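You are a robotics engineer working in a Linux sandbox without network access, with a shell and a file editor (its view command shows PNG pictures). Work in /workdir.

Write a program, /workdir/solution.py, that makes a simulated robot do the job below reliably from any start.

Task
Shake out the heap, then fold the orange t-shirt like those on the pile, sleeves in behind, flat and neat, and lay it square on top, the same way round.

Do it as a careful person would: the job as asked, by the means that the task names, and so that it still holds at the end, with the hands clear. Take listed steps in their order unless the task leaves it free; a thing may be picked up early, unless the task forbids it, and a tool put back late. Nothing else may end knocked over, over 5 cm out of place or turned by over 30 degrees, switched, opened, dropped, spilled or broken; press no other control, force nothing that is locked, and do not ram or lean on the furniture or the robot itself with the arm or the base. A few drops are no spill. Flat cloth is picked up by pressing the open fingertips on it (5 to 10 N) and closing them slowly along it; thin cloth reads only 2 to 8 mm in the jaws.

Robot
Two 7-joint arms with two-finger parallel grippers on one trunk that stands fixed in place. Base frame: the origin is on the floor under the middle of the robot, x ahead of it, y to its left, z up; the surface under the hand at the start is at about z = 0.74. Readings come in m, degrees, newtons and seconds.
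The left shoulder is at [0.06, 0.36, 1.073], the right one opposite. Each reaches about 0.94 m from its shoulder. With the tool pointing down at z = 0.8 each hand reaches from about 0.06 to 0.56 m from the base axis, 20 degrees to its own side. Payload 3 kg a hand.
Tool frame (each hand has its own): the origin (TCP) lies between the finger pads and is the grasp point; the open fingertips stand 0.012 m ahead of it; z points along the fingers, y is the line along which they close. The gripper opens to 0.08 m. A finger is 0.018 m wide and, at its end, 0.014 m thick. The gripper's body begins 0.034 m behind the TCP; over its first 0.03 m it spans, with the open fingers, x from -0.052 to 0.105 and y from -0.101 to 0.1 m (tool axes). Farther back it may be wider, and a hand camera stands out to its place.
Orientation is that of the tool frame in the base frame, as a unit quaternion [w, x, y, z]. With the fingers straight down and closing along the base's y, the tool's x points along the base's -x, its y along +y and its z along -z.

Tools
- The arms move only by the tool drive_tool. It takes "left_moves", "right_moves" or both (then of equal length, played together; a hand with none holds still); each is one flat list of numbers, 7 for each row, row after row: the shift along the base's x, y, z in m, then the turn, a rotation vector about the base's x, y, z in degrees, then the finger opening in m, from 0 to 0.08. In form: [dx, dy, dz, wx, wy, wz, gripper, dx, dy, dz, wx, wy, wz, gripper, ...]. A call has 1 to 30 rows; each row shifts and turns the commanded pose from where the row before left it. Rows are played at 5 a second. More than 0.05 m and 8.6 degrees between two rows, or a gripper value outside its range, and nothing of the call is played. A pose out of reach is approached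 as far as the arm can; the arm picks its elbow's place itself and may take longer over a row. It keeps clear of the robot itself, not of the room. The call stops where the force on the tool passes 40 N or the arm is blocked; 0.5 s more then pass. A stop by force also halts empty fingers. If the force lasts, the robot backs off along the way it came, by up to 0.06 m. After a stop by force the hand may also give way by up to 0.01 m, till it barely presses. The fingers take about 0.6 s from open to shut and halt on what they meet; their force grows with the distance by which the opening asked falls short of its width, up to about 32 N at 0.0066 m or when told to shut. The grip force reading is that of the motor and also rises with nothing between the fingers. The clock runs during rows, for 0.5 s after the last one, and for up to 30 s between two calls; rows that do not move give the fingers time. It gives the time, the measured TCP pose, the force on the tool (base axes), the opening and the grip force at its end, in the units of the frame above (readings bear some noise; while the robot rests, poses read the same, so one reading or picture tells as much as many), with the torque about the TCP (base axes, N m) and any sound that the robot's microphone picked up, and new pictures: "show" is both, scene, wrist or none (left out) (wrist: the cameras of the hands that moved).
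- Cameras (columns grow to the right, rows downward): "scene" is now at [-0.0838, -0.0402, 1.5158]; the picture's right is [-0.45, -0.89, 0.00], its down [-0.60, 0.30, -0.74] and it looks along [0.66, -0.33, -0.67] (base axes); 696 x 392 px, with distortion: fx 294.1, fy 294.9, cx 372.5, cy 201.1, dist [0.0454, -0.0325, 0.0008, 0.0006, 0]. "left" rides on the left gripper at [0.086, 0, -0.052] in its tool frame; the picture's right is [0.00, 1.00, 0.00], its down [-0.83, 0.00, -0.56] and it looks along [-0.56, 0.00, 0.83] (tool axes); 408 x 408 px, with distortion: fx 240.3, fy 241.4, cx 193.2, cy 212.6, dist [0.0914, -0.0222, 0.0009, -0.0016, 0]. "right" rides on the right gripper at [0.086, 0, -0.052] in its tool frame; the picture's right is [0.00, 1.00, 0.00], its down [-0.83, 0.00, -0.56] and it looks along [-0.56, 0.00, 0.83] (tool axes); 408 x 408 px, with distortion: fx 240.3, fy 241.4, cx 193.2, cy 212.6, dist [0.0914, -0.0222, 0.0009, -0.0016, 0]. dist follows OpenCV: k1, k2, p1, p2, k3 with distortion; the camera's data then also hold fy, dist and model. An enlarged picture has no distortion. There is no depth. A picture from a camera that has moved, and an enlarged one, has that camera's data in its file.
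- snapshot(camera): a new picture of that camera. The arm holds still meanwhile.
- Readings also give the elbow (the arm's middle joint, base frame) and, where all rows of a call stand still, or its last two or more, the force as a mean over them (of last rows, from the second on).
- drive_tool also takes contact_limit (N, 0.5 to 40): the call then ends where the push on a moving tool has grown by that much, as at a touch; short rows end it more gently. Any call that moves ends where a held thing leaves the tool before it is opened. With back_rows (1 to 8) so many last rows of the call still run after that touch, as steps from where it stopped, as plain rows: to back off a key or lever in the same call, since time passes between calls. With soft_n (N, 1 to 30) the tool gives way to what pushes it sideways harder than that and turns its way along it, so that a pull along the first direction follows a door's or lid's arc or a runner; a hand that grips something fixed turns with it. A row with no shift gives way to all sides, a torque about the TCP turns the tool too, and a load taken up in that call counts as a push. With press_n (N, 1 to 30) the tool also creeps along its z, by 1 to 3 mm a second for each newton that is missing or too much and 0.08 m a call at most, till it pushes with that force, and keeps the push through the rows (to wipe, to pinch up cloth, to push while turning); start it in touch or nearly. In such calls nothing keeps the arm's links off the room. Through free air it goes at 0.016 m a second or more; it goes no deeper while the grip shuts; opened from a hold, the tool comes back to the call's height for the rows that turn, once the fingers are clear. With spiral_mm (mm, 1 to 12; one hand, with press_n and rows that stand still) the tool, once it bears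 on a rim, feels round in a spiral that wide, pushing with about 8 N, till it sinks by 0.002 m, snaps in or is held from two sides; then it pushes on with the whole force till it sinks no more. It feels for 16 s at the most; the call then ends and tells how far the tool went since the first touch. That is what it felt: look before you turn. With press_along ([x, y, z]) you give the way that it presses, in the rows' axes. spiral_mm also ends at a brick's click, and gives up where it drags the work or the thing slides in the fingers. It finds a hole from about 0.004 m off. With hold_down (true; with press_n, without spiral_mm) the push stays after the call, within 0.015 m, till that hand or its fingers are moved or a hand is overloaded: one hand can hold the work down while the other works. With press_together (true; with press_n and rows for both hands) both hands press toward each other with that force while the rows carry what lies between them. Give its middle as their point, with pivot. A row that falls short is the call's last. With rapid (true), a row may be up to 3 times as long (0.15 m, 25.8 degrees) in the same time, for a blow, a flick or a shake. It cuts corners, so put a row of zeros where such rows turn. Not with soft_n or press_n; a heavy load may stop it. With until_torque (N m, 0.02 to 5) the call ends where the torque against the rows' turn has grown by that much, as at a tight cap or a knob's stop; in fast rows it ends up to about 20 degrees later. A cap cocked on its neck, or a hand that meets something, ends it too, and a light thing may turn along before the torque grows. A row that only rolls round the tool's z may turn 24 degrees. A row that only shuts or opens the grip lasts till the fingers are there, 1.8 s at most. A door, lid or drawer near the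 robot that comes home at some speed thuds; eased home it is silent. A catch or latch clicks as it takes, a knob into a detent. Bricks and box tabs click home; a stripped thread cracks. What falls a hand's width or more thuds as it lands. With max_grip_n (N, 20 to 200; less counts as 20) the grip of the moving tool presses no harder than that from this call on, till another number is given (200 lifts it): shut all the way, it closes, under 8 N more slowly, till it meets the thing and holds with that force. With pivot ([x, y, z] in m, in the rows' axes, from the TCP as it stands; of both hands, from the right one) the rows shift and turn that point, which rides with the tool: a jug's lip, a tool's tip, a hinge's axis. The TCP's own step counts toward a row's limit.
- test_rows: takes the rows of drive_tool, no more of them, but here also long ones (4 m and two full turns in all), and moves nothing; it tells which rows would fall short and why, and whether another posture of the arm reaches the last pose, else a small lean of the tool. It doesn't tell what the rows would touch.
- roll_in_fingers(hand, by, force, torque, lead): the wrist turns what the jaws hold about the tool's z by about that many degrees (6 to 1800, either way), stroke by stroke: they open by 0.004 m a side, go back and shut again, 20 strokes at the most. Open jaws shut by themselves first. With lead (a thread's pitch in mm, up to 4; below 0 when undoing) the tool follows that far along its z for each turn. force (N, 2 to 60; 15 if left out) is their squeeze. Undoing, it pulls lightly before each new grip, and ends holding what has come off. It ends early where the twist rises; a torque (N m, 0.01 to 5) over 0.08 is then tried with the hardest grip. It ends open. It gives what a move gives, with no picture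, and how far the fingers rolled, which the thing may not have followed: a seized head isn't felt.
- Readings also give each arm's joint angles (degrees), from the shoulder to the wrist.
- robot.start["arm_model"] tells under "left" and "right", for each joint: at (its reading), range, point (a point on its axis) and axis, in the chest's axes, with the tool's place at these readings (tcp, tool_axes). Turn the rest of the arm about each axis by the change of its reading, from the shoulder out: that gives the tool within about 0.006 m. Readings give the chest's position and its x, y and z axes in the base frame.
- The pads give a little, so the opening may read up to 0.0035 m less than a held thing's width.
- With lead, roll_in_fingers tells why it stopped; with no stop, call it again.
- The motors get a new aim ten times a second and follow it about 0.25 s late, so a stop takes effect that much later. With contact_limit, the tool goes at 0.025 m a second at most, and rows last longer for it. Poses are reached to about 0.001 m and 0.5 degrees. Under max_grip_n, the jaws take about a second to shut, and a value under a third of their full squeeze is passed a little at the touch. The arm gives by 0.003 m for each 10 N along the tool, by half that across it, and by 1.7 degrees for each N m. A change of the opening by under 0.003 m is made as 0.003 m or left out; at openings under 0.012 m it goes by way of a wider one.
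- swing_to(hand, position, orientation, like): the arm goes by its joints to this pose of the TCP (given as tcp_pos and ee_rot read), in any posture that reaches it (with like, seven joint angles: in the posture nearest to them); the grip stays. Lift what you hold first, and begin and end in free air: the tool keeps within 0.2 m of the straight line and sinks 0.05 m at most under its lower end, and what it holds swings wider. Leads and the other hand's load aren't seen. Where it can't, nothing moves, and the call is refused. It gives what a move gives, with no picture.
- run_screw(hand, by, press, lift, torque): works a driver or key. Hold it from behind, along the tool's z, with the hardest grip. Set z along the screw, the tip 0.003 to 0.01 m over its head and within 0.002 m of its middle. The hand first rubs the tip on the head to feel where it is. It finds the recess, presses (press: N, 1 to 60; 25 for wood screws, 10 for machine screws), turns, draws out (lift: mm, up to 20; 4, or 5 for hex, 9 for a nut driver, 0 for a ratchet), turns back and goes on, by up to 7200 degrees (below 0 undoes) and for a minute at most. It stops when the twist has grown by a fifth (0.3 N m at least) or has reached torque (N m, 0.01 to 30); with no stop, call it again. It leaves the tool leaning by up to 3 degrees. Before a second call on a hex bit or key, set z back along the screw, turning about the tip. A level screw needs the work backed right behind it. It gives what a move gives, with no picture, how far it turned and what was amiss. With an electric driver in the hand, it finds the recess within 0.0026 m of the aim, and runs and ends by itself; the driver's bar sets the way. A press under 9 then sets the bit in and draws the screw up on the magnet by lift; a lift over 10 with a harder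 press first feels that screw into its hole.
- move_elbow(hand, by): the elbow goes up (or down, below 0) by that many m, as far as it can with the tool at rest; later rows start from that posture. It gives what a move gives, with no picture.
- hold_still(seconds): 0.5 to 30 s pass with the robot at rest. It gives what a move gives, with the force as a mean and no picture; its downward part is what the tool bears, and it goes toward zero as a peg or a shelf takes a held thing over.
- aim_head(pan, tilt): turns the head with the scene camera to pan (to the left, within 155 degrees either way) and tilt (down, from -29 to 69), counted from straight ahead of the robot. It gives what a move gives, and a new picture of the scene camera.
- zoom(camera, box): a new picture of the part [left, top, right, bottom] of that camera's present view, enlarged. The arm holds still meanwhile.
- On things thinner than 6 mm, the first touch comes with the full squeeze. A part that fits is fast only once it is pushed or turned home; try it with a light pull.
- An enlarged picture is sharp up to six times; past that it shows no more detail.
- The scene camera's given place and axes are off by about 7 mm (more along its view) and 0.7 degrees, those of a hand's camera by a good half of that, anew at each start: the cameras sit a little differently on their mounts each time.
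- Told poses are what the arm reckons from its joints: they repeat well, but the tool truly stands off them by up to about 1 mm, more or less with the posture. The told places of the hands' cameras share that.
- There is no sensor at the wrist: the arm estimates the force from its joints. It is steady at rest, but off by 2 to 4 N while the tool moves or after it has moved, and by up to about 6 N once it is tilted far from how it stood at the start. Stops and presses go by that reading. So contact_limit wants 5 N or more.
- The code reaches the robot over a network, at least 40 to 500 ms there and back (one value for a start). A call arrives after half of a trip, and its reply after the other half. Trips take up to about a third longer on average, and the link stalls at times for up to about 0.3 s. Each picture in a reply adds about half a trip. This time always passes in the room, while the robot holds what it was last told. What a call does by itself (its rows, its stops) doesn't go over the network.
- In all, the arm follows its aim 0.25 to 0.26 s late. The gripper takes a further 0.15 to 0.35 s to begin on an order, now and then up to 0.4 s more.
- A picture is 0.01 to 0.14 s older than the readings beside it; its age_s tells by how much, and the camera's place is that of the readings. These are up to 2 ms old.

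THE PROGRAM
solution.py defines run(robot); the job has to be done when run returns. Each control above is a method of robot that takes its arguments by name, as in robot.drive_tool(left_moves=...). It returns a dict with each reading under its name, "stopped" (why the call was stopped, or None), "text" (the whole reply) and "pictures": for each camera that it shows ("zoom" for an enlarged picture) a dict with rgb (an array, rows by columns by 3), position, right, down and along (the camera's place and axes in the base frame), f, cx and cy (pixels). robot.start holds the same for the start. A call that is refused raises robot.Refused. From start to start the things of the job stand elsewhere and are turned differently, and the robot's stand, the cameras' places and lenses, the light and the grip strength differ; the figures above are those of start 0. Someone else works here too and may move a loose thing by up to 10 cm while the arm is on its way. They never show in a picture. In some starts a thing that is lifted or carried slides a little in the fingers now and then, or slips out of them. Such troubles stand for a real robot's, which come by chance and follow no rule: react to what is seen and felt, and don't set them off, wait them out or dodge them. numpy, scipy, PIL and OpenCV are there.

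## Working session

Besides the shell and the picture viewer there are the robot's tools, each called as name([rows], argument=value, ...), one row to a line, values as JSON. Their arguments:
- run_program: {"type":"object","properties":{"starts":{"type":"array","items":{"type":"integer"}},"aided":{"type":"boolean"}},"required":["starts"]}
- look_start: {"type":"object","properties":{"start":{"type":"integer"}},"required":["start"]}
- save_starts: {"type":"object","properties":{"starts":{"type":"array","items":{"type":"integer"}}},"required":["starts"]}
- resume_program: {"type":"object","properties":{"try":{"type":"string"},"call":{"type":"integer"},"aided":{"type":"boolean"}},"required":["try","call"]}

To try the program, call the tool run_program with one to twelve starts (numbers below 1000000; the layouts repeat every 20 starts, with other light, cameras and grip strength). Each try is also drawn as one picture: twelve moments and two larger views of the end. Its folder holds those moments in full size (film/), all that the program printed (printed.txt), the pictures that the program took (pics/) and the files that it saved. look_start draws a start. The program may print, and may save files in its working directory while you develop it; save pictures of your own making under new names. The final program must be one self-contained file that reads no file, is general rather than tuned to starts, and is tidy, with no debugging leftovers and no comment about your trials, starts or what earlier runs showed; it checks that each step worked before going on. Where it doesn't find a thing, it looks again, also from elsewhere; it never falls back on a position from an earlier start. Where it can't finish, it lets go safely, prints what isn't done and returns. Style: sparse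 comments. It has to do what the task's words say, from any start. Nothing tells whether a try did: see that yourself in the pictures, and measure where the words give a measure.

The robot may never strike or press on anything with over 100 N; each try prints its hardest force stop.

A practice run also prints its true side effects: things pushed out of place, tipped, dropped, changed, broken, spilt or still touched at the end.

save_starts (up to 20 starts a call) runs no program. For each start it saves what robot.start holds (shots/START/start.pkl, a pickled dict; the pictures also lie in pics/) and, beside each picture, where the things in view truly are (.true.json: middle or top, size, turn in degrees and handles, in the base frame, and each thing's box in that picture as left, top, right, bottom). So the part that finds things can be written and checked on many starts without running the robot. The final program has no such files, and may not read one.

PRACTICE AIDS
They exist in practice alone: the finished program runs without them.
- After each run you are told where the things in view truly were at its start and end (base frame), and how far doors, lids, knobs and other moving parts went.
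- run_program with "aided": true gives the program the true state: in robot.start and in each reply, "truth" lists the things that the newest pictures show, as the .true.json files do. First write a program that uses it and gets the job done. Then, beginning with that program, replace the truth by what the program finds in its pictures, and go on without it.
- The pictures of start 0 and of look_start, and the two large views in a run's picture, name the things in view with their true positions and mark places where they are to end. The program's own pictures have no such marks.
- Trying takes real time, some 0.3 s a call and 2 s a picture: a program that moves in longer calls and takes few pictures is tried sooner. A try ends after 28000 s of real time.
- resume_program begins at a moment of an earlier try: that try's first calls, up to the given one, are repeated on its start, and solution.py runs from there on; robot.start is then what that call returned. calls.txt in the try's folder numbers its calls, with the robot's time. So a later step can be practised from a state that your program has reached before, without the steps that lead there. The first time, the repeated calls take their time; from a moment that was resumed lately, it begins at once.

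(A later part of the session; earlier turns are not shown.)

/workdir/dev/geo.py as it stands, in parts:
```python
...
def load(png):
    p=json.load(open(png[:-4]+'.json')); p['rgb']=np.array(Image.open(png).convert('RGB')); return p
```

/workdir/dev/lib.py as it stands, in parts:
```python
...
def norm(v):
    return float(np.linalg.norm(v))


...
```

```bash
cd /workdir; cat dev/devtools.py; cat dev/e2.py; cat dev/mk.sh; cat dev/sheet.py; cat dev/fake.py
```

```text
import pickle as _pickle
_COUNT = [0]


def log(*a):
    with open('log.txt', 'a') as f:
        print(*a, file=f)


def note(b, name):
    s = b.state
    t = [o for o in s.get('truth', []) if o['name'] == 'orange t-shirt']
    log(f"[{s['time']}] {name}: " + ' '.join(f"{h[0]} {b.pos(h).round(3).tolist()} o={s[h + '_opening']}" for h in HANDS))
    log('      joints', [round(v) for v in s['left_joint angles']], [round(v) for v in s['right_joint angles']], 'force', s['left_force'], s['right_force'])
    if t:
        log('      truth', t[0]['own_corners'], 'neck', t[0]['neck'], 'open', t[0]['lies_open'], 'top', t[0]['top_z'])


def truth(b):
    return [o for o in b.state['truth'] if o['name'] == 'orange t-shirt'][0]


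def save(name, im, marks=()):
    _COUNT[0] += 1
    im = np.ascontiguousarray(im[..., ::-1]).copy() if im.ndim == 3 else im.astype(np.uint8) * 255
    for m in marks:
        cv2.circle(im, (int(round(m[0])), int(round(m[1]))), 4, (0, 255, 0), 1)
    cv2.imwrite(f'v{_COUNT[0]:02d}_{name}.png', im)


def dump(name, thing):
    with open(f'd{_COUNT[0]:02d}_{name}.pkl', 'wb') as f:
        _pickle.dump(thing, f)


class Job:
    def __init__(self, robot):
        self.b = Body(robot)
        self.z = 0.74

    def parked(self, h):
        return dict(p=vec(0.45, SIDE[h] * 0.58, self.z + 0.33), spin=0.0, tilt=np.zeros(2), grip=OPEN)

    def look_table(self):
        b = self.b
        b.aim(0, 45)
        return b.zoom([vec(x, y, self.z) for x in (0.3, 1.0) for y in (-0.48, 0.6)])

    def survey(self):
        b, z = self.b, self.z
        views = [(h, b.robot.start['pictures'][h]) for h in HANDS]
        for stops in ({'left': (0.52, 0.2, -75), 'right': (0.72, -0.3, 100)}, {'left': (0.6, 0.62, -90), 'right': (0.55, -0.2, 60)}):
            b.move({h: [dict(p=vec(x, y, z + 0.3), spin=s)] for h, (x, y, s) in stops.items()})
            views += [(h, b.snap(h)) for h in HANDS]
        b.move({h: [self.parked(h)] for h in HANDS})
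        head = self.look_table()
        b.errors, self.z = calibrate(head, views, z)
        self.sheet = table_sheet(self.z)
        head = remounted(head, b.errors['scene'])
        im, seen = self.sheet.paint(head)
        X, Y = self.sheet.grid[..., 0], self.sheet.grid[..., 1]
        self.wood = np.median(redness(im)[seen & (X > 0.4) & (X < 1.0) & (Y > -0.35) & (Y < 0.6)])
        heap, pile = sorted(blobs(self.cloth(im, seen), 2000)[:2], key=lambda k: Y[k].mean())
        self.pile = grow(pile, 5)
        save('start', im)
        return heap

    def cloth(self, im, seen):
        return fill((redness(im) > self.wood + 0.18) & seen)

    def pinch(self, targets, width=0.06):
        b = self.b
        spins = {h: b.spin_near(h, p, s, 180) for h, (p, s) in targets.items()}
        b.move({h: [dict(p=at(p, max(self.z + 0.12, min(b.pos(h)[2], self.z + 0.18))), spin=spins[h], tilt=np.zeros(2), grip=width),
                    dict(p=at(p, self.z + TIP + 0.008))] for h, (p, _) in targets.items()})
        b.play({h: [[0] * 6 + [w] for w in [width, *np.linspace(width, 0, 6)]] for h in targets}, press_n=7)
        note(b, 'pinched')
        b.move({h: [dict(p=b.pos(h) + 0.05 * UP)] for h in targets})
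        return all(b.holds(h) for h in targets)

    def shake(self, hands):
        rows = [[0, 0, dz, 0, 0, 0, 0] for dz in [-0.09, 0.09] * 2] + [[0] * 7] * 2
        self.b.play({h: rows for h in hands}, rapid=True)

    def hang_length(self, h):
        b = self.b
        p = b.pos(h)
        b.aim(0, 28)
        pic = b.snap('scene')
        across = np.cross(unit(at(p - pic['position'], 0)), UP)
        sheet = Sheet(p - 0.2 * across, -UP, across, (1.0, 0.4), 0.003)
        im, seen = sheet.paint(pic)
        m = max(blobs(self.cloth(im, seen), 50), key=lambda k: k[:100].sum())
        save('hang', im)
        return np.nonzero(m.any(1))[0].max() * sheet.res

    def tip_of(self, mask, tip):
        xy = self.sheet.grid[..., :2][mask]
        d = np.linalg.norm(xy - tip, axis=1)
        inward = unit(xy[d < 0.06].mean(0) - tip)
        return xy[d < 0.03].mean(0), heading(inward)

    def hang(self, h):
        b, o = self.b, OTHER[h]
        spot = vec(0.47, -0.04 - SIDE[h] * 0.05)
        b.move({h: [dict(p=at((b.pos(h)[:2] + spot) / 2, max(b.pos(h)[2], self.z + 0.45)), spin=-SIDE[h] * 45.0), dict(p=at(spot, self.z + 0.86))], o: [{}, self.parked(o)]})
        self.shake([h])
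        length = self.hang_length(h)
        note(b, f'hang {length:.3f}')
        return length

    def take_tail(self, h, length):
        b, o = self.b, OTHER[h]
        way = toward(SIDE[h] * 45)
        start = b.pos(h)[:2]
        b.move({h: [dict(p=at(start, self.z + length)), dict(p=at(start + 0.3 * way, self.z + length - 0.17))]})
        im, seen = self.sheet.paint(self.look_table())
        xy = self.sheet.grid[..., :2]
        m = blobs(self.cloth(im, seen) & ~self.pile, 200)[0]
        pts = xy[m]
        tip = pts[np.argmax(np.linalg.norm(pts - b.pos(h)[:2], axis=1) * (pts @ way < b.pos(h)[:2] @ way - 0.1) * (pts[:, 0] < 0.7))]
        p, spin = self.tip_of(m, tip)
        save('tail', im, self.sheet.pixel([at(tip, self.z), at(p, self.z)]))
        note(b, f'tail {p.round(3)} {spin:.0f}')
        return self.pinch({o: (p, spin)}, 0.05)

    def look_held(self, x):
        b = self.b
        b.aim(0, 28)
        top = b.pos('left')[2]
        sheet = Sheet(vec(x, 0.45, top + 0.06), -UP, vec(0, -1, 0), (0.7, 1.05), 0.002)
        pic = b.zoom(sheet.point([[60, 0], [sheet.shape[1] - 40, 0], [60, sheet.shape[0]], [sheet.shape[1] - 40, sheet.shape[0]]]))
        im, seen = sheet.paint(pic)
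        return sheet, im, seen, pic

    def stretch(self, span, x=0.6, y=-0.08):
        b = self.b
        top = self.z + 0.66
        b.move({h: [dict(p=at(b.pos(h), max(b.pos(h)[2], self.z + 0.3))), dict(p=vec(x, y + SIDE[h] * span / 2, top), spin=-SIDE[h] * 80.0)] for h in HANDS})
        self.shake(HANDS)
        for k in range(3):
            sheet, im, seen, pic = self.look_held(x)
            m = self.cloth(im, seen)
            c = int(sheet.pixel(vec(x, y, top))[0])
            w = int(span * 0.3 / sheet.res)
            sag = max(0.0, np.argmax(m[:, c - w:c + w], 0).max() * sheet.res - 0.06 - 0.015)
            note(b, f'stretch {span:.3f} sag {sag:.3f}')
            gain = np.hypot(span, 2 * sag) - span
            if sag < 0.02 or k == 2:
                break
            span += max(gain, 0.01)
            b.move({h: [dict(p=vec(x, y + SIDE[h] * span / 2, top)), {}] for h in HANDS}, step=0.015)
        save('held', im)
        dump('held', dict(pic=pic, state={k: v for k, v in b.state.items() if k != 'pictures'}, wood=self.wood, z=self.z))
        return span

    def let_go(self, h):
        b = self.b
        b.move({h: [dict(grip=OPEN), {}, {}, dict(p=b.pos(h) + vec(0, SIDE[h] * 0.06, 0.04))]})


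def run(robot):
    job = Job(robot)
    b = job.b
    heap = job.survey()
    pts = job.sheet.grid[..., :2][heap]
    mid = pts.mean(0)
    d = pts - mid
    tip = pts[np.argmax(np.linalg.norm(d, axis=1) * (d @ unit(mid) < 0.02))]
    p, spin = job.tip_of(heap, tip)
    note(b, f'heap tip {p.round(3)} {spin:.0f}')
    h = 'right'
    if not job.pinch({h: (p, spin)}, 0.05):
        return
    for k in range(3):
        length = job.hang(h)
        if not job.take_tail(h, length):
            note(b, 'missed')
            return
        span = job.stretch(length - 0.08)
        if not all(b.holds(k) for k in HANDS):
            return
        if k == 2:
            break
        b.move({k: [dict(p=vec(0.55, -0.08 + SIDE[k] * 0.17, job.z + (0.42 if k == h else 0.66)))] for k in HANDS})
        job.let_go(h)
        h = OTHER[h]
    y = -0.08
    b.move({k: [dict(p=vec(0.76, y + SIDE[k] * span / 2, job.z + 0.44)), dict(p=vec(0.36, y + SIDE[k] * span / 2, job.z + 0.08))] for k in HANDS}, step=0.035)
    pic = job.look_table()
    save('laid', job.sheet.paint(pic)[0], job.sheet.pixel(truth(b)['own_corners']))
    note(b, 'laid')
#!/bin/bash
cd /workdir; cat dev/lib.py dev/devtools.py "$@" > solution.py; python3 -m py_compile solution.py
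import sys, glob
from PIL import Image, ImageDraw
# usage: sheet.py out cols width files...
out,cols,w=sys.argv[1],int(sys.argv[2]),int(sys.argv[3])
fs=[f for g in sys.argv[4:] for f in sorted(glob.glob(g))]
ims=[Image.open(f).convert('RGB') for f in fs]
ims=[i.resize((w,int(i.height*w/i.width)),Image.LANCZOS) for i in ims]
rows=[ims[i:i+cols] for i in range(0,len(ims),cols)]
W=Image.new('RGB',(w*cols,sum(max(i.height for i in r) for r in rows)))
y=0;k=0
for r in rows:
    for j,i in enumerate(r):
        W.paste(i,(j*w,y)); ImageDraw.Draw(W).text((j*w+2,y+2),fs[k].replace('runs/','').replace('/pics','').replace('.png',''),fill=(255,255,0)); k+=1
    y+=max(i.height for i in r)
W.save(out)
import sys, pickle; sys.path.insert(0,'/workdir')
import solution as S, numpy as np
class R: start=pickle.load(open('/workdir/shots/1/start.pkl','rb'))
b=S.Body(R)
for h,p in [('right',(0.47,0.01,1.6)),('left',(0.47,-0.09,1.6)),('left',(0.68,0.12,1.35)),('right',(0.68,-0.2,1.35)),('right',(0.6,-0.46,1.4)),('left',(0.76,0.3,1.18)),('right',(0.85,-0.3,0.76)),('left',(0.72,-0.07,0.76))]:
    print(h,p,b.lean(h,np.array(p)))
rows,g=b.rows({'left':[dict(p=np.array([0.47,-0.09,1.6]),spin=-45.)]},0.047)
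print(np.round(rows['left'],3))
import time; t=time.time()
rows,g=b.rows({h:[dict(p=np.array([0.47,-0.09,1.6]),spin=-45.),{},dict(p=np.array([0.5,0,1.]))] for h in S.HANDS},0.047); print(time.time()-t,len(rows['left']))
t=time.time()
p=R.start['pictures']
print(S.calibrate(p['scene'],[(h,p[h]) for h in S.HANDS],0.74)); print(time.time()-t)
```

View /workdir/start0/pics/000_scene.png

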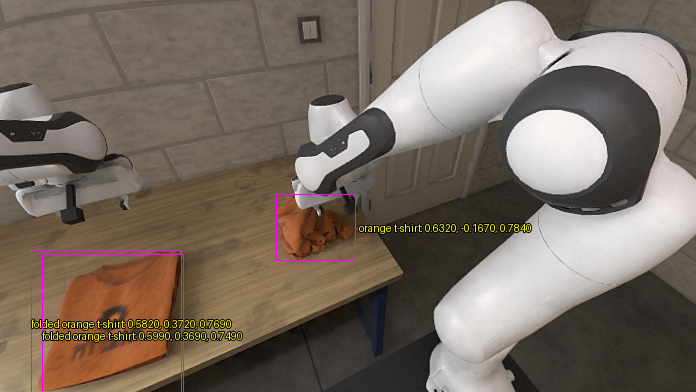

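```bash
cd /workdir; python3 dev/sheet.py /tmp/a.png 4 480 'runs/006_*/v*_laid.png'; python3 dev/sheet.py /tmp/b.png 6 320 'runs/006_*/v*_held.png'; ls runs/006_start1
```

```text
calls.txt
d04_held.pkl
d07_held.pkl
d10_held.pkl
film
film.png
log.txt
pics
printed.txt
solution.py
v01_start.png
v02_hang.png
v03_tail.png
v04_held.png
v05_hang.png
v06_tail.png
v07_held.png
v08_hang.png
v09_tail.png
v10_held.png
v11_laid.png
```

View /tmp/a.png

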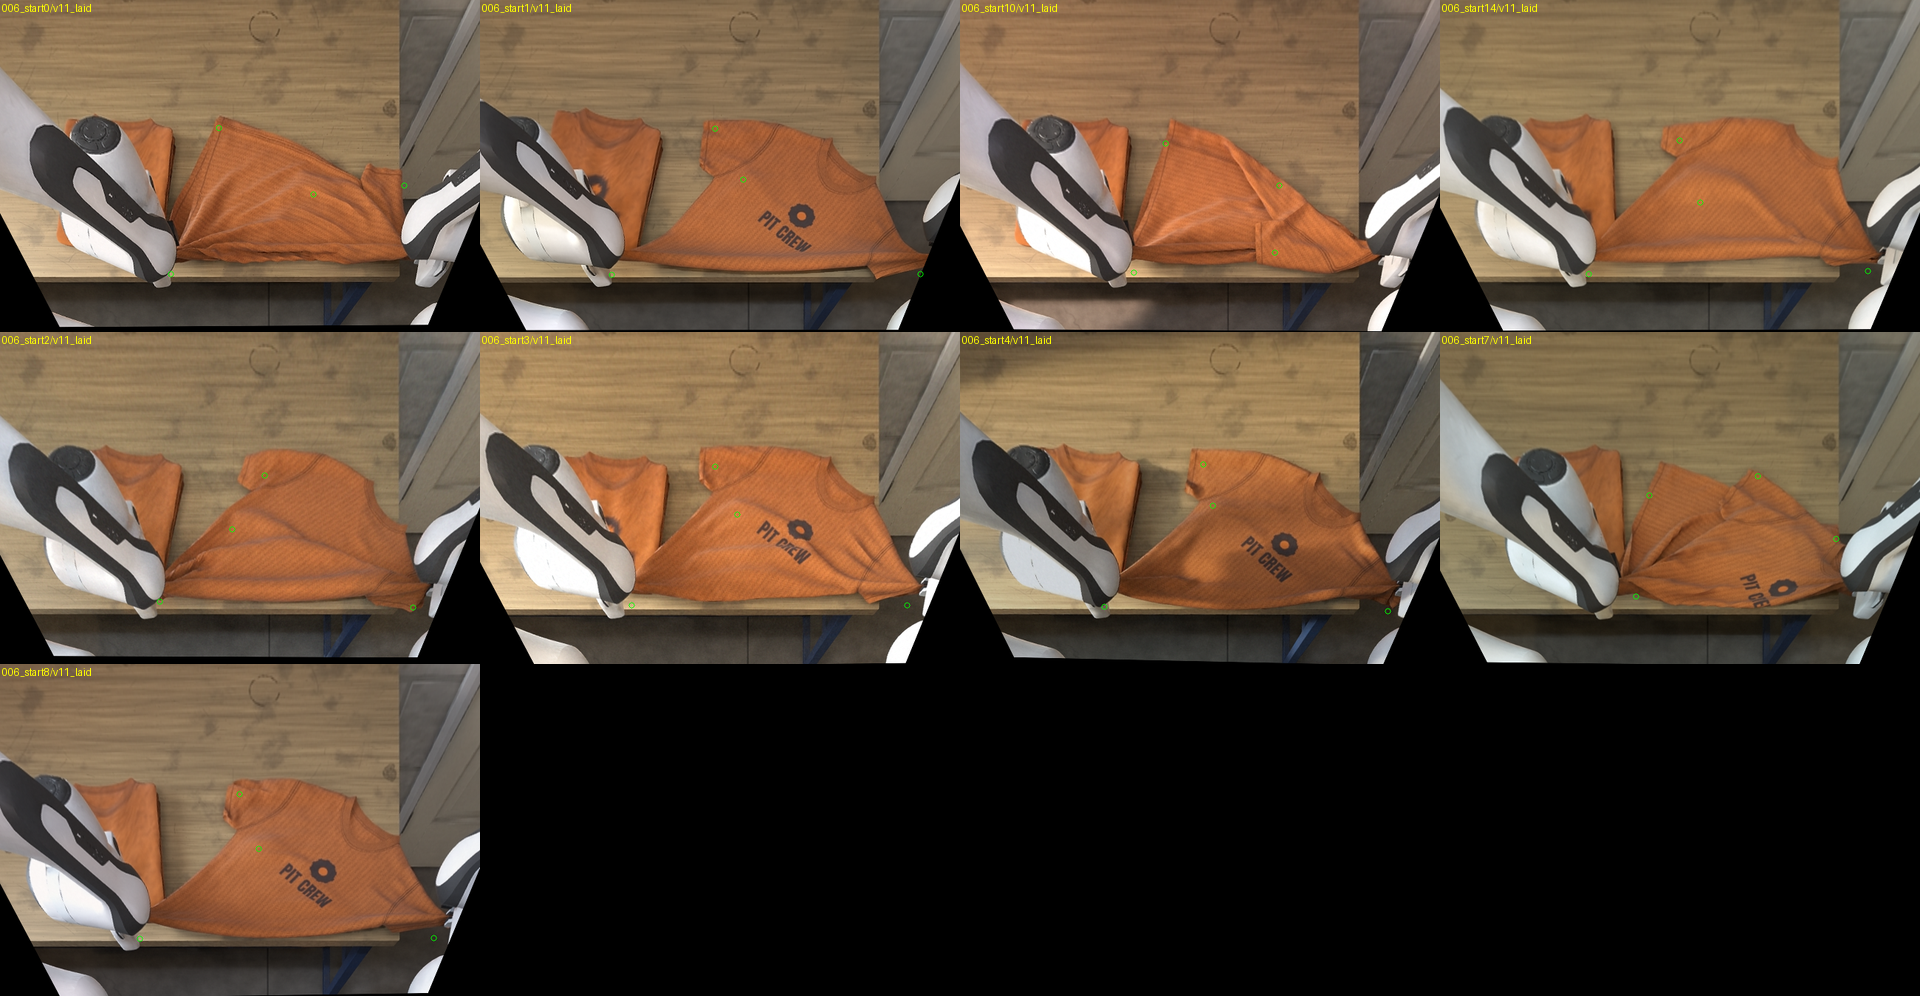

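View /tmp/b.png

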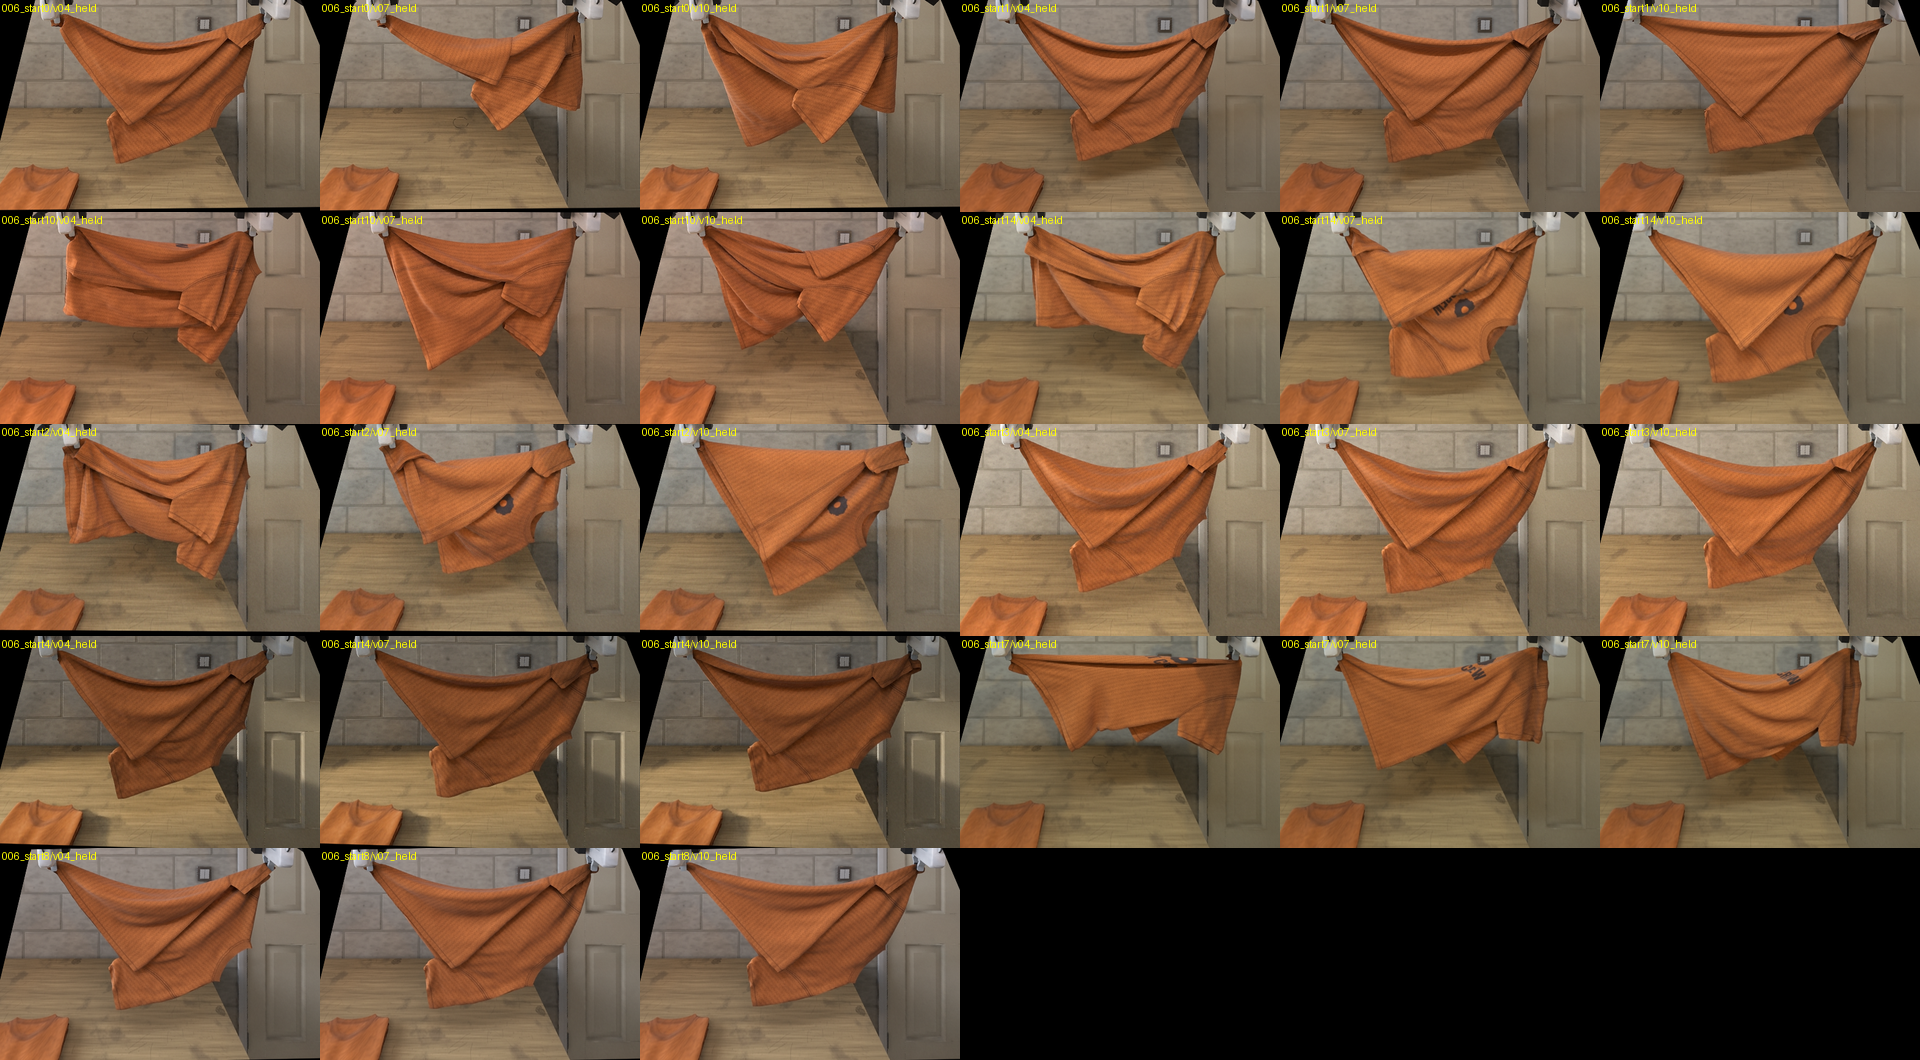

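```bash
cd /workdir; cat > /tmp/r.py <<'E'
import json,glob,numpy as np,pickle
for s in range(20):
    f=sorted(glob.glob(f'shots/{s}/pics/*scene*.true.json')+glob.glob(f'shots/{s}/*scene*.true.json'))[0]
    t=json.load(open(f))
    if s==0: print(json.dumps(t)[:1800])
E
python3 /tmp/r.py; python3 dev/sheet.py /tmp/a.png 4 480 'runs/006_*/v01_start.png'; cat runs/006_start1/log.txt | cut -c1-220 | head -60
```

```text
{"time_s": 0.0, "things": [{"name": "orange t-shirt", "centre": [0.632, -0.167, 0.784], "corners": [[0.542, -0.097, 0.743], [0.566, -0.312, 0.747], [0.74, -0.239, 0.75], [0.695, -0.092, 0.801]], "top_z": 0.884, "own_corners": [[0.538, -0.175, 0.743], [0.642, -0.149, 0.742], [0.551, -0.292, 0.752], [0.563, -0.108, 0.741]], "lies_open": 0.12, "neck": [0.741, -0.199, 0.744], "box": [276, 194, 355, 260]}, {"name": "folded orange t-shirt", "centre": [0.582, 0.372, 0.769], "size": [0.286, 0.372, 0.02], "yaw": -95.0, "tilt": 0, "foot_top_z": [0.76, 0.779], "box": [31, 250, 181, 398]}, {"name": "folded orange t-shirt", "centre": [0.599, 0.369, 0.749], "size": [0.286, 0.372, 0.02], "yaw": -98.0, "tilt": 0, "foot_top_z": [0.736, 0.762], "box": [42, 254, 183, 397]}]}
calibration [163, 32, 117, 124, 175, 185] 0.27 0.7394 {'scene': [0.0012, -0.0053, -0.0071, -0.0029, -0.0132, 0.0037], 'left': [-0.0033, 0.0018, -0.001, -0.007, 0.0048, 0.0012], 'right': [0.0028, 0.0031, -0.0029, -0.0004,
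[14.1] heap tip [ 0.578 -0.299] 58: l [0.45, 0.58, 1.071] o=0.08 r [0.45, -0.58, 1.071] o=0.08
      joints [-14, -18, -15, 137, -6, 60, -25] [-17, -17, -11, 137, -4, 60, -26] force [-0.8, 0.1, 0.0] [0.3, -0.2, 1.2]
      truth [[0.538, -0.175, 0.743], [0.642, -0.149, 0.742], [0.551, -0.292, 0.752], [0.563, -0.108, 0.741]] neck [0.741, -0.199, 0.744] open 0.12 top 0.884
[25.0] pinched: l [0.45, 0.58, 1.071] o=0.08 r [0.579, -0.299, 0.754] o=0.0048
      joints [-14, -18, -15, 137, -6, 60, -25] [4, 32, 2, 130, -4, 18, -49] force [-1.3, 0.7, -0.8] [-0.5, -0.8, 7.5]
      truth [[0.538, -0.175, 0.743], [0.642, -0.149, 0.742], [0.574, -0.305, 0.741], [0.563, -0.108, 0.741]] neck [0.741, -0.199, 0.744] open 0.11 top 0.884
[35.6] hang 0.705: l [0.45, 0.58, 1.069] o=0.08 r [0.47, 0.01, 1.599] o=0.0048
      joints [-14, -18, -15, 138, -5, 60, -25] [18, -9, 20, 70, 6, 65, -6] force [-1.5, -1.8, 0.3] [0.7, -2.6, -2.3]
      truth [[0.489, 0.088, 0.876], [0.487, -0.012, 1.101], [0.474, 0.015, 1.585], [0.466, -0.022, 0.983]] neck [0.433, 0.084, 1.329] open 0.07 top 1.621
[41.5] tail [0.509 0.056] -32: l [0.45, 0.58, 1.069] o=0.08 r [0.683, -0.202, 1.275] o=0.0048
      joints [-14, -18, -15, 138, -5, 60, -25] [6, 12, 10, 75, -2, 84, -30] force [-2.2, -0.2, 0.0] [-0.6, -1.2, 0.4]
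      truth [[0.493, 0.072, 0.744], [0.646, -0.119, 0.766], [0.679, -0.205, 1.26], [0.541, -0.11, 0.751]] neck [0.643, -0.25, 0.983] open 0.14 top 1.289
[55.3] pinched: l [0.509, 0.055, 0.754] o=0.0042 r [0.683, -0.202, 1.275] o=0.0048
      joints [22, 34, 10, 126, -16, 21, 14] [6, 12, 10, 75, -2, 84, -30] force [-2.6, 0.1, 7.6] [0.7, -1.2, -0.8]
      truth [[0.481, 0.072, 0.747], [0.646, -0.12, 0.766], [0.679, -0.205, 1.26], [0.541, -0.11, 0.751]] neck [0.647, -0.252, 0.983] open 0.13 top 1.289
[65.5] stretch 0.625 sag 0.135: l [0.6, 0.232, 1.399] o=0.004 r [0.6, -0.392, 1.399] o=0.0048
      joints [6, -2, 7, 75, 0, 92, -67] [-5, -2, 1, 76, 0, 95, -83] force [-0.1, -1.3, 0.2] [-0.1, -0.1, 0.9]
      truth [[0.595, 0.262, 1.389], [0.565, 0.024, 1.037], [0.6, -0.399, 1.384], [0.606, 0.037, 0.91]] neck [0.619, -0.291, 1.092] open 0.18 top 1.42
[68.0] stretch 0.681 sag 0.101: l [0.6, 0.261, 1.399] o=0.004 r [0.6, -0.421, 1.4] o=0.0048
      joints [5, -2, 5, 75, 0, 94, -70] [-6, -2, 0, 75, 0, 95, -86] force [-1.7, -2.2, 0.7] [1.0, 1.1, -1.4]
      truth [[0.595, 0.291, 1.39], [0.568, 0.016, 1.058], [0.6, -0.428, 1.385], [0.604, 0.035, 0.924]] neck [0.617, -0.299, 1.099] open 0.18 top 1.42
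[70.1] stretch 0.710 sag 0.077: l [0.6, 0.276, 1.4] o=0.004 r [0.6, -0.434, 1.399] o=0.0048
      joints [4, -2, 4, 75, 0, 94, -71] [-7, -2, -1, 75, 0, 95, -88] force [-1.3, -1.9, -0.6] [-0.4, -1.2, 0.4]
      truth [[0.595, 0.306, 1.391], [0.575, 0.013, 1.069], [0.6, -0.441, 1.385], [0.603, 0.036, 0.933]] neck [0.614, -0.3, 1.102] open 0.16 top 1.421
[82.2] hang 0.699: l [0.47, -0.091, 1.6] o=0.004 r [0.45, -0.579, 1.068] o=0.08
      joints [21, -3, 25, 69, 2, 52, 2] [-22, -17, -7, 137, -2, 60, -27] force [-0.4, -1.0, -2.3] [-1.3, 0.1, 0.5]
      truth [[0.462, -0.087, 1.568], [0.483, -0.059, 1.22], [0.499, -0.183, 0.888], [0.493, -0.049, 1.105]] neck [0.426, -0.155, 0.967] open 0.06 top 1.625
[88.0] tail [ 0.489 -0.156] 26: l [0.682, 0.121, 1.269] o=0.004 r [0.45, -0.579, 1.068] o=0.08
      joints [9, 14, 14, 76, -4, 78, -22] [-22, -17, -7, 137, -2, 60, -27] force [-1.3, -0.6, 0.9] [0.6, 1.5, 0.3]
      truth [[0.66, 0.142, 1.255], [0.721, 0.149, 0.871], [0.487, -0.172, 0.747], [0.731, 0.127, 0.747]] neck [0.465, 0.035, 0.742] open 0.18 top 1.289
[101.2] pinched: l [0.682, 0.121, 1.269] o=0.004 r [0.489, -0.157, 0.755] o=0.003
      joints [9, 13, 14, 76, -4, 78, -22] [10, 28, 11, 139, -22, 14, 15] force [-1.0, -2.3, -2.8] [0.3, 0.0, 6.8]
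      truth [[0.66, 0.142, 1.255], [0.725, 0.148, 0.871], [0.481, -0.161, 0.741], [0.738, 0.126, 0.748]] neck [0.465, 0.035, 0.742] open 0.18 top 1.289
[111.0] stretch 0.619 sag 0.179: l [0.6, 0.23, 1.399] o=0.004 r [0.6, -0.39, 1.399] o=0.003
      joints [2, -1, 11, 75, 0, 93, -66] [-5, -2, 1, 75, 0, 95, -83] force [1.1, -1.9, -1.5] [-0.2, -0.9, 0.8]
      truth [[0.594, 0.26, 1.389], [0.573, 0.036, 1.026], [0.602, -0.397, 1.386], [0.609, 0.07, 0.896]] neck [0.624, -0.276, 1.04] open 0.18 top 1.418
[113.8] stretch 0.715 sag 0.095: l [0.6, 0.277, 1.399] o=0.004 r [0.6, -0.437, 1.4] o=0.003
      joints [0, -2, 8, 75, 0, 94, -71] [-7, -2, -1, 75, 0, 94, -88] force [-1.5, -3.3, -0.2] [-1.3, 0.9, -0.4]
      truth [[0.594, 0.307, 1.39], [0.576, 0.022, 1.059], [0.602, -0.445, 1.387], [0.606, 0.069, 0.915]] neck [0.615, -0.282, 1.053] open 0.17 top 1.418
[115.8] stretch 0.740 sag 0.059: l [0.6, 0.29, 1.4] o=0.004 r [0.6, -0.451, 1.4] o=0.003
      joints [0, -2, 8, 75, 0, 95, -72] [-8, -2, -2, 74, 0, 94, -90] force [-0.7, -3.2, -0.8] [0.9, 0.8, 0.8]
      truth [[0.594, 0.32, 1.39], [0.582, 0.016, 1.073], [0.602, -0.459, 1.387], [0.609, 0.068, 0.922]] neck [0.612, -0.284, 1.058] open 0.15 top 1.419
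[129.1] hang 0.870: l [0.449, 0.579, 1.07] o=0.08 r [0.47, 0.01, 1.6] o=0.0028
      joints [-22, -17, -7, 138, -3, 59, -27] [10, -9, 26, 70, 8, 66, -7] force [-0.4, -2.4, 0.9] [-0.5, -2.2, -0.7]
      truth [[0.406, 0.078, 0.82], [0.503, 0.012, 1.053], [0.475, 0.014, 1.585], [0.441, -0.023, 0.92]] neck [0.566, -0.02, 1.257] open 0.07 top 1.613
[134.3] tail [ 0.602 -0.051] -67: l [0.449, 0.579, 1.07] o=0.08 r [0.682, -0.202, 1.44] o=0.0028
      joints [-22, -17, -7, 138, -3, 59, -27] [1, 3, 14, 73, -1, 68, -30] force [-2.0, -0.6, 0.0] [-0.1, -2.7, -0.3]
      truth [[0.589, -0.033, 0.75], [0.745, -0.2, 0.887], [0.686, -0.205, 1.425], [0.665, -0.249, 0.753]] neck [0.785, -0.222, 1.089] open 0.09 top 1.446
[149.5] pinched: l [0.603, -0.051, 0.753] o=0.0036 r [0.682, -0.202, 1.44] o=0.0028
      joints [22, 51, 16, 92, -20, 39, -18] [1, 3, 14, 73, -1, 68, -30] force [-1.1, -1.2, 6.5] [-0.5, -1.6, -1.3]
      truth [[0.595, -0.032, 0.744], [0.743, -0.2, 0.887], [0.686, -0.205, 1.425], [0.665, -0.249, 0.753]] neck [0.784, -0.216, 1.088] open 0.09 top 1.446
[159.1] stretch 0.790 sag 0.039: l [0.6, 0.314, 1.399] o=0.0036 r [0.599, -0.474, 1.399] o=0.0028
      joints [-5, -3, 10, 76, 0, 95, -76] [-11, -2, -1, 76, 0, 93, -92] force [-0.4, -0.7, -1.6] [1.0, -0.8, 1.4]
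      truth [[0.598, 0.335, 1.389], [0.597, -0.009, 1.065], [0.602, -0.482, 1.386], [0.613, 0.067, 0.934]] neck [0.611, -0.289, 1.061] open 0.12 top 1.408
[161.3] stretch 0.800 sag 0.021: l [0.6, 0.32, 1.4] o=0.0036 r [0.6, -0.48, 1.4] o=0.0028
      joints [-5, -2, 9, 75, 0, 95, -76] [-11, -2, -1, 75, 0, 93, -92] force [0.0, -3.0, -0.8] [1.3, 0.4, -0.9]
      truth [[0.599, 0.341, 1.39], [0.599, -0.012, 1.074], [0.603, -0.488, 1.387], [0.616, 0.067, 0.94]] neck [0.61, -0.289, 1.065] open 0.12 top 1.409
[163.3] stretch 0.810 sag 0.013: l [0.6, 0.325, 1.4] o=0.0036 r [0.6, -0.485, 1.4] o=0.0028
      joints [-6, -2, 9, 75, 1, 95, -77] [-12, -1, -1, 75, 0, 93, -93] force [-0.3, -4.5, -2.0] [0.0, 1.4, -0.7]
```

View /tmp/a.png

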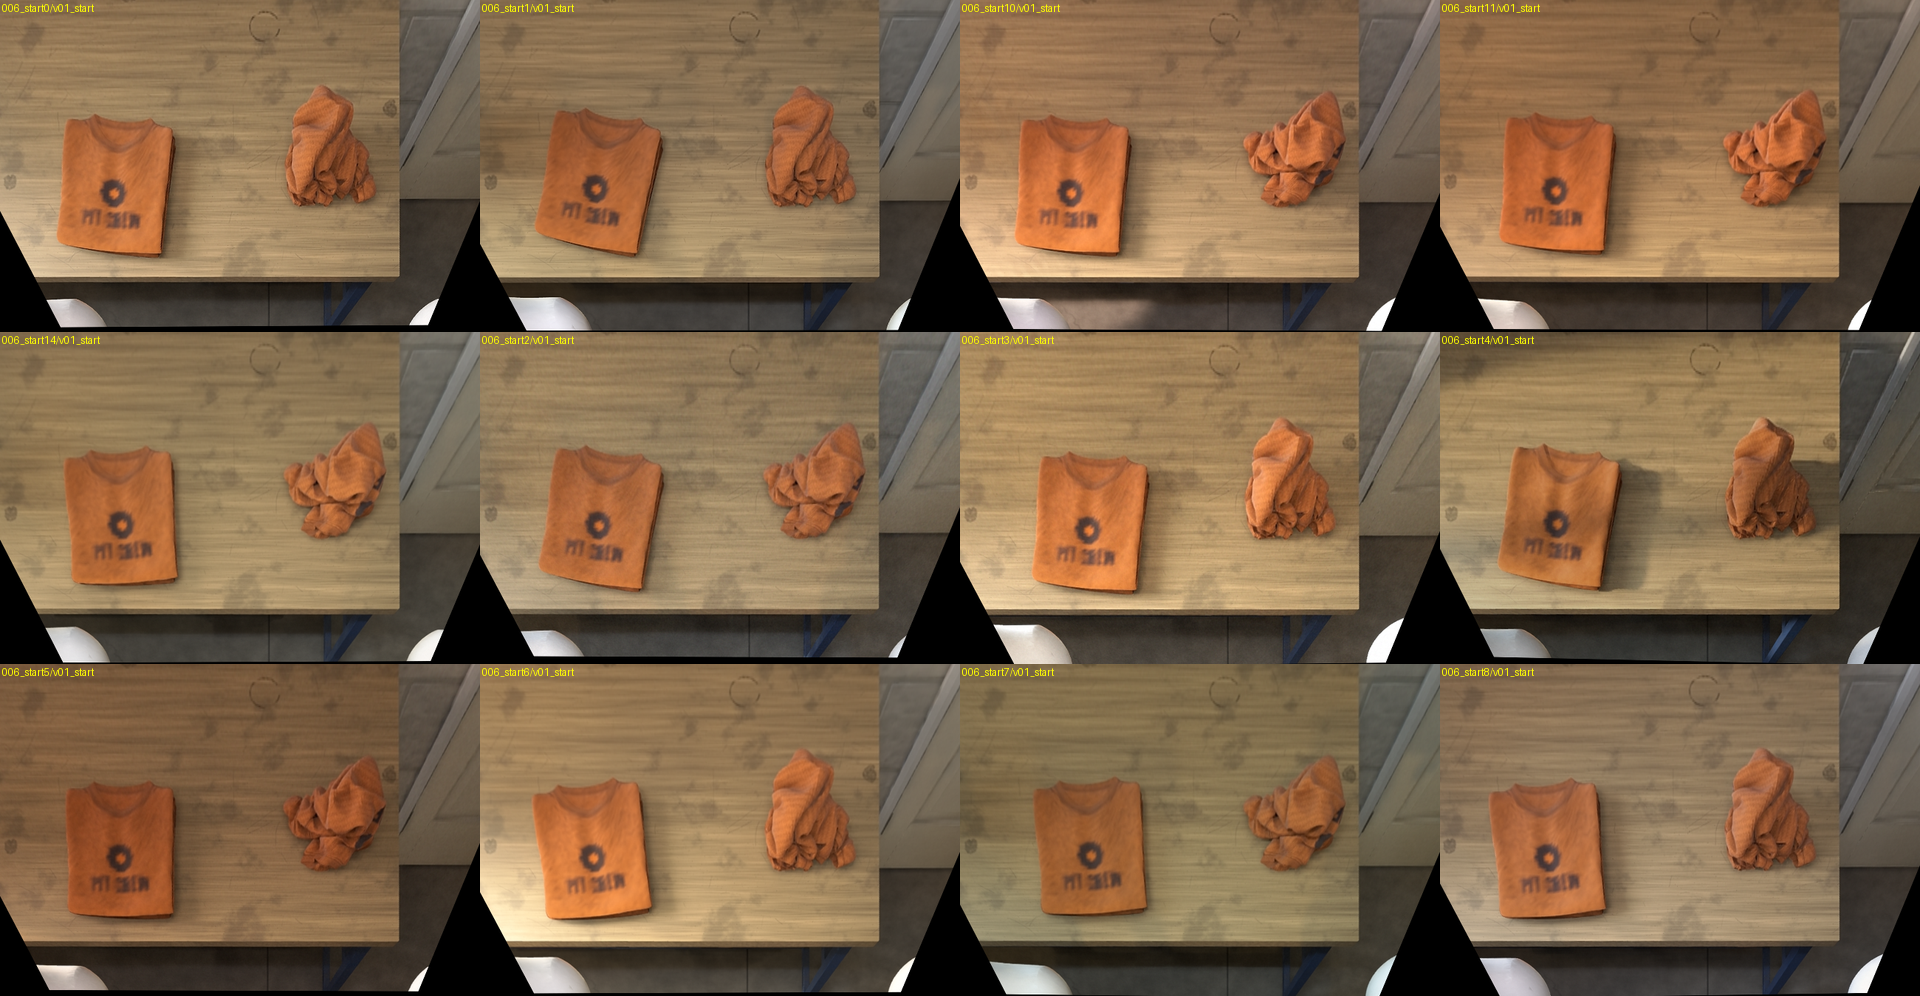

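```bash
cd /workdir; cat > /tmp/r.py <<'E'
import json,glob,numpy as np,pickle
for s in range(20):
    f=sorted(glob.glob(f'shots/{s}/pics/*scene*.true.json')+glob.glob(f'shots/{s}/*scene*.true.json'))[0]
    t=json.load(open(f))['things']
    p=[o for o in t if o['name'].startswith('folded')]
    if not p: print(s,'no pile'); continue
    p=max(p,key=lambda o:o['centre'][2]); c=np.array(p['centre'][:2]); a=np.radians(p['yaw']+90)
    ax=np.array([np.cos(a),np.sin(a)]); lf=np.array([-ax[1],ax[0]])
    st=pickle.load(open(f'shots/{s}/start.pkl','rb'))
    sh=np.array(st['chest position'])[:2]+[0.06,-0.36]
    far=c+0.18*ax-0.115*lf; near=c-0.17*ax-0.115*lf
    print(s,c,round(p['yaw']+90),st['chest position'],'r far %.3f near %.3f'%(np.linalg.norm(far-sh),np.linalg.norm(near-sh)), 'xmax(r=.89) short %.3f'%(far[0]-0.06-np.sqrt(0.89**2-(far[1]+0.36)**2)))
print(st['arm_model']['right'])
E
python3 /tmp/r.py; cat runs/006_start1/calls.txt | cut -c1-150 | sed -n 1,32p
```

```text
0 [0.582 0.372] -5 [-0.0001, 0.0001, 1.0729] r far 0.917 near 0.719 xmax(r=.89) short 0.036
1 [0.594 0.365] -11 [0.0, 0.0, 1.0732] r far 0.899 near 0.731 xmax(r=.89) short 0.012
2 [0.582 0.358] -9 [-0.0001, 0.0, 1.0731] r far 0.893 near 0.715 xmax(r=.89) short 0.004
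3 [0.57  0.335] -5 [0.0001, 0.0002, 1.0731] r far 0.883 near 0.681 xmax(r=.89) short -0.009
4 [0.586 0.364] -9 [-0.0001, 0.0, 1.0729] r far 0.900 near 0.722 xmax(r=.89) short 0.013
5 [0.581 0.359] 0 [0.0, 0.0001, 1.0732] r far 0.925 near 0.698 xmax(r=.89) short 0.047
6 [0.58  0.381] 7 [0.0, 0.0, 1.073] r far 0.964 near 0.708 xmax(r=.89) short 0.103
7 [0.588 0.334] 4 [-0.0001, 0.0, 1.0732] r far 0.929 near 0.676 xmax(r=.89) short 0.051
8 [0.58  0.391] 5 [0.0001, 0.0001, 1.0729] r far 0.963 near 0.719 xmax(r=.89) short 0.104
9 [0.569 0.391] 5 [0.0001, -0.0, 1.073] r far 0.955 near 0.713 xmax(r=.89) short 0.093
10 [0.583 0.382] -4 [0.0, 0.0002, 1.0732] r far 0.927 near 0.726 xmax(r=.89) short 0.051
11 [0.587 0.368] -4 [0.0001, -0.0, 1.073] r far 0.921 near 0.716 xmax(r=.89) short 0.042
12 [0.589 0.382] -9 [-0.0001, 0.0, 1.0731] r far 0.914 near 0.739 xmax(r=.89) short 0.032
13 [0.594 0.395] 6 [0.0, 0.0001, 1.0729] r far 0.980 near 0.728 xmax(r=.89) short 0.127
14 [0.583 0.358] 3 [-0.0, -0.0001, 1.0729] r far 0.937 near 0.694 xmax(r=.89) short 0.063
15 [0.568 0.382] 6 [-0.0001, -0.0001, 1.0731] r far 0.952 near 0.704 xmax(r=.89) short 0.087
16 [0.586 0.352] 7 [0.0001, -0.0001, 1.0731] r far 0.949 near 0.686 xmax(r=.89) short 0.080
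17 [0.592 0.352] 3 [0.0, 0.0001, 1.0732] r far 0.940 near 0.694 xmax(r=.89) short 0.066
18 [0.565 0.372] 2 [-0.0, -0.0001, 1.0728] r far 0.929 near 0.699 xmax(r=.89) short 0.054
19 [0.593 0.345] 5 [-0.0001, 0.0, 1.0731] r far 0.943 near 0.686 xmax(r=.89) short 0.071
{'at': [5.52, 5.61, -1.0, 122.03, 0.11, 52.37, 4.43], 'range': [[-164.0, 164.0], [-99.0, 99.0], [-164.0, 164.0], [6.0, 174.0], [-164.0, 164.0], [-33.0, 179.0], [-209.0, 119.0]], 'point': [[0.06, -0.36, 0.0], [0.06, -0.36, 0.0], [0.0907, -0.357, 0.3145], [0.1726, -0.3506, 0.3064], [0.526, -0.3229, 0.1373], [0.526, -0.3229, 0.1373], [0.6137, -0.3161, 0.0303]], 'axis': [[0.0, 0.0, 1.0], [-0.0961, 0.9954, 0.0], [0.0973, 0.0094, 0.9952], [-0.0789, 0.9969, -0.0017], [0.7895, 0.0614, -0.6106], [-0.0777, 0.997, -0.0002], [0.0, -0.0002, -1.0]], 'slides': [False, False, False, False, False, False, False], 'tcp': [0.6137, -0.3161, -0.0697], 'tool_axes': [[-1.0, -0.0004, 0.0], [-0.0004, 1.0, -0.0002], [0.0, -0.0002, -1.0]]}
1 3.4 s drive_tool
2 3.9 s snapshot
3 4.5 s snapshot
4 7.7 s drive_tool
5 8.2 s snapshot
6 8.9 s snapshot
7 12.6 s drive_tool
8 14.1 s aim_head
9 14.8 s zoom
10 20.1 s drive_tool
11 25.0 s drive_tool
12 26.3 s drive_tool
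13 31.3 s drive_tool
14 33.9 s drive_tool
15 35.6 s aim_head
16 36.4 s snapshot
17 39.9 s drive_tool
18 41.5 s aim_head
19 42.2 s zoom
20 46.8 s drive_tool
21 55.3 s drive_tool
22 56.9 s drive_tool
23 61.4 s drive_tool
24 63.8 s drive_tool
25 65.5 s aim_head
26 66.1 s zoom
27 68.0 s drive_tool
28 68.5 s zoom
29 70.1 s drive_tool
30 70.5 s zoom
31 73.3 s drive_tool
32 75.3 s drive_tool
```

```bash
cd /workdir; python3 - <<'E'
import cv2,numpy as np
ims=[cv2.resize(cv2.imread(f'runs/006_start{s}/v11_laid.png')[130:400,200:620],None,fx=2.2,fy=2.2,interpolation=cv2.INTER_CUBIC) for s in (1,3,8,14)]
cv2.imwrite('/tmp/a.png',np.vstack([np.hstack(ims[:2]),np.hstack(ims[2:])]))
E
grep -A2 laid runs/006_start{1,3,8,14}/log.txt | cut -c1-250
```

```text
runs/006_start1/log.txt:[171.6] laid: l [0.36, 0.324, 0.82] o=0.0036 r [0.36, -0.485, 0.82] o=0.0028
runs/006_start1/log.txt-      joints [-2, -2, 10, 173, 3, 10, -75] [-16, 0, -7, 169, -2, 10, -101] force [-0.9, -3.0, -1.3] [-0.5, 0.9, 1.1]
runs/006_start1/log.txt-      truth [[0.357, 0.345, 0.811], [0.614, -0.012, 0.742], [0.359, -0.492, 0.806], [0.752, 0.064, 0.741]] neck [0.655, -0.296, 0.742] open 0.63 top 0.829
--
runs/006_start3/log.txt:[129.9] laid: l [0.36, 0.294, 0.821] o=0.0036 r [0.36, -0.455, 0.821] o=0.0031
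runs/006_start3/log.txt-      joints [3, -2, 10, 172, 3, 10, -69] [-19, -1, 1, 171, 0, 10, -97] force [0.1, -0.4, 0.8] [0.1, 0.9, -1.0]
runs/006_start3/log.txt-      truth [[0.361, 0.289, 0.813], [0.606, 0.003, 0.742], [0.36, -0.456, 0.806], [0.736, 0.065, 0.741]] neck [0.692, -0.294, 0.742] open 0.61 top 0.832
--
runs/006_start8/log.txt:[134.7] laid: l [0.36, 0.304, 0.821] o=0.0041 r [0.36, -0.464, 0.822] o=0.0034
runs/006_start8/log.txt-      joints [1, -2, 10, 172, 2, 10, -71] [-16, -1, -4, 170, -1, 11, -99] force [1.5, -0.2, 0.0] [0.3, -0.1, -0.5]
runs/006_start8/log.txt-      truth [[0.356, 0.322, 0.814], [0.601, -0.001, 0.741], [0.358, -0.474, 0.816], [0.749, 0.051, 0.741]] neck [0.668, -0.307, 0.742] open 0.62 top 0.83
--
runs/006_start14/log.txt:[142.4] laid: l [0.36, 0.29, 0.82] o=0.0034 r [0.36, -0.45, 0.82] o=0.0028
runs/006_start14/log.txt-      joints [2, -2, 12, 172, 2, 10, -69] [-27, -1, 11, 171, 1, 10, -97] force [-0.3, -0.4, -0.2] [0.5, 1.0, -1.3]
runs/006_start14/log.txt-      truth [[0.553, -0.005, 0.741], [0.358, 0.297, 0.806], [0.721, 0.051, 0.741], [0.367, -0.458, 0.806]] neck [0.694, -0.298, 0.744] open 0.59 top 0.825
```

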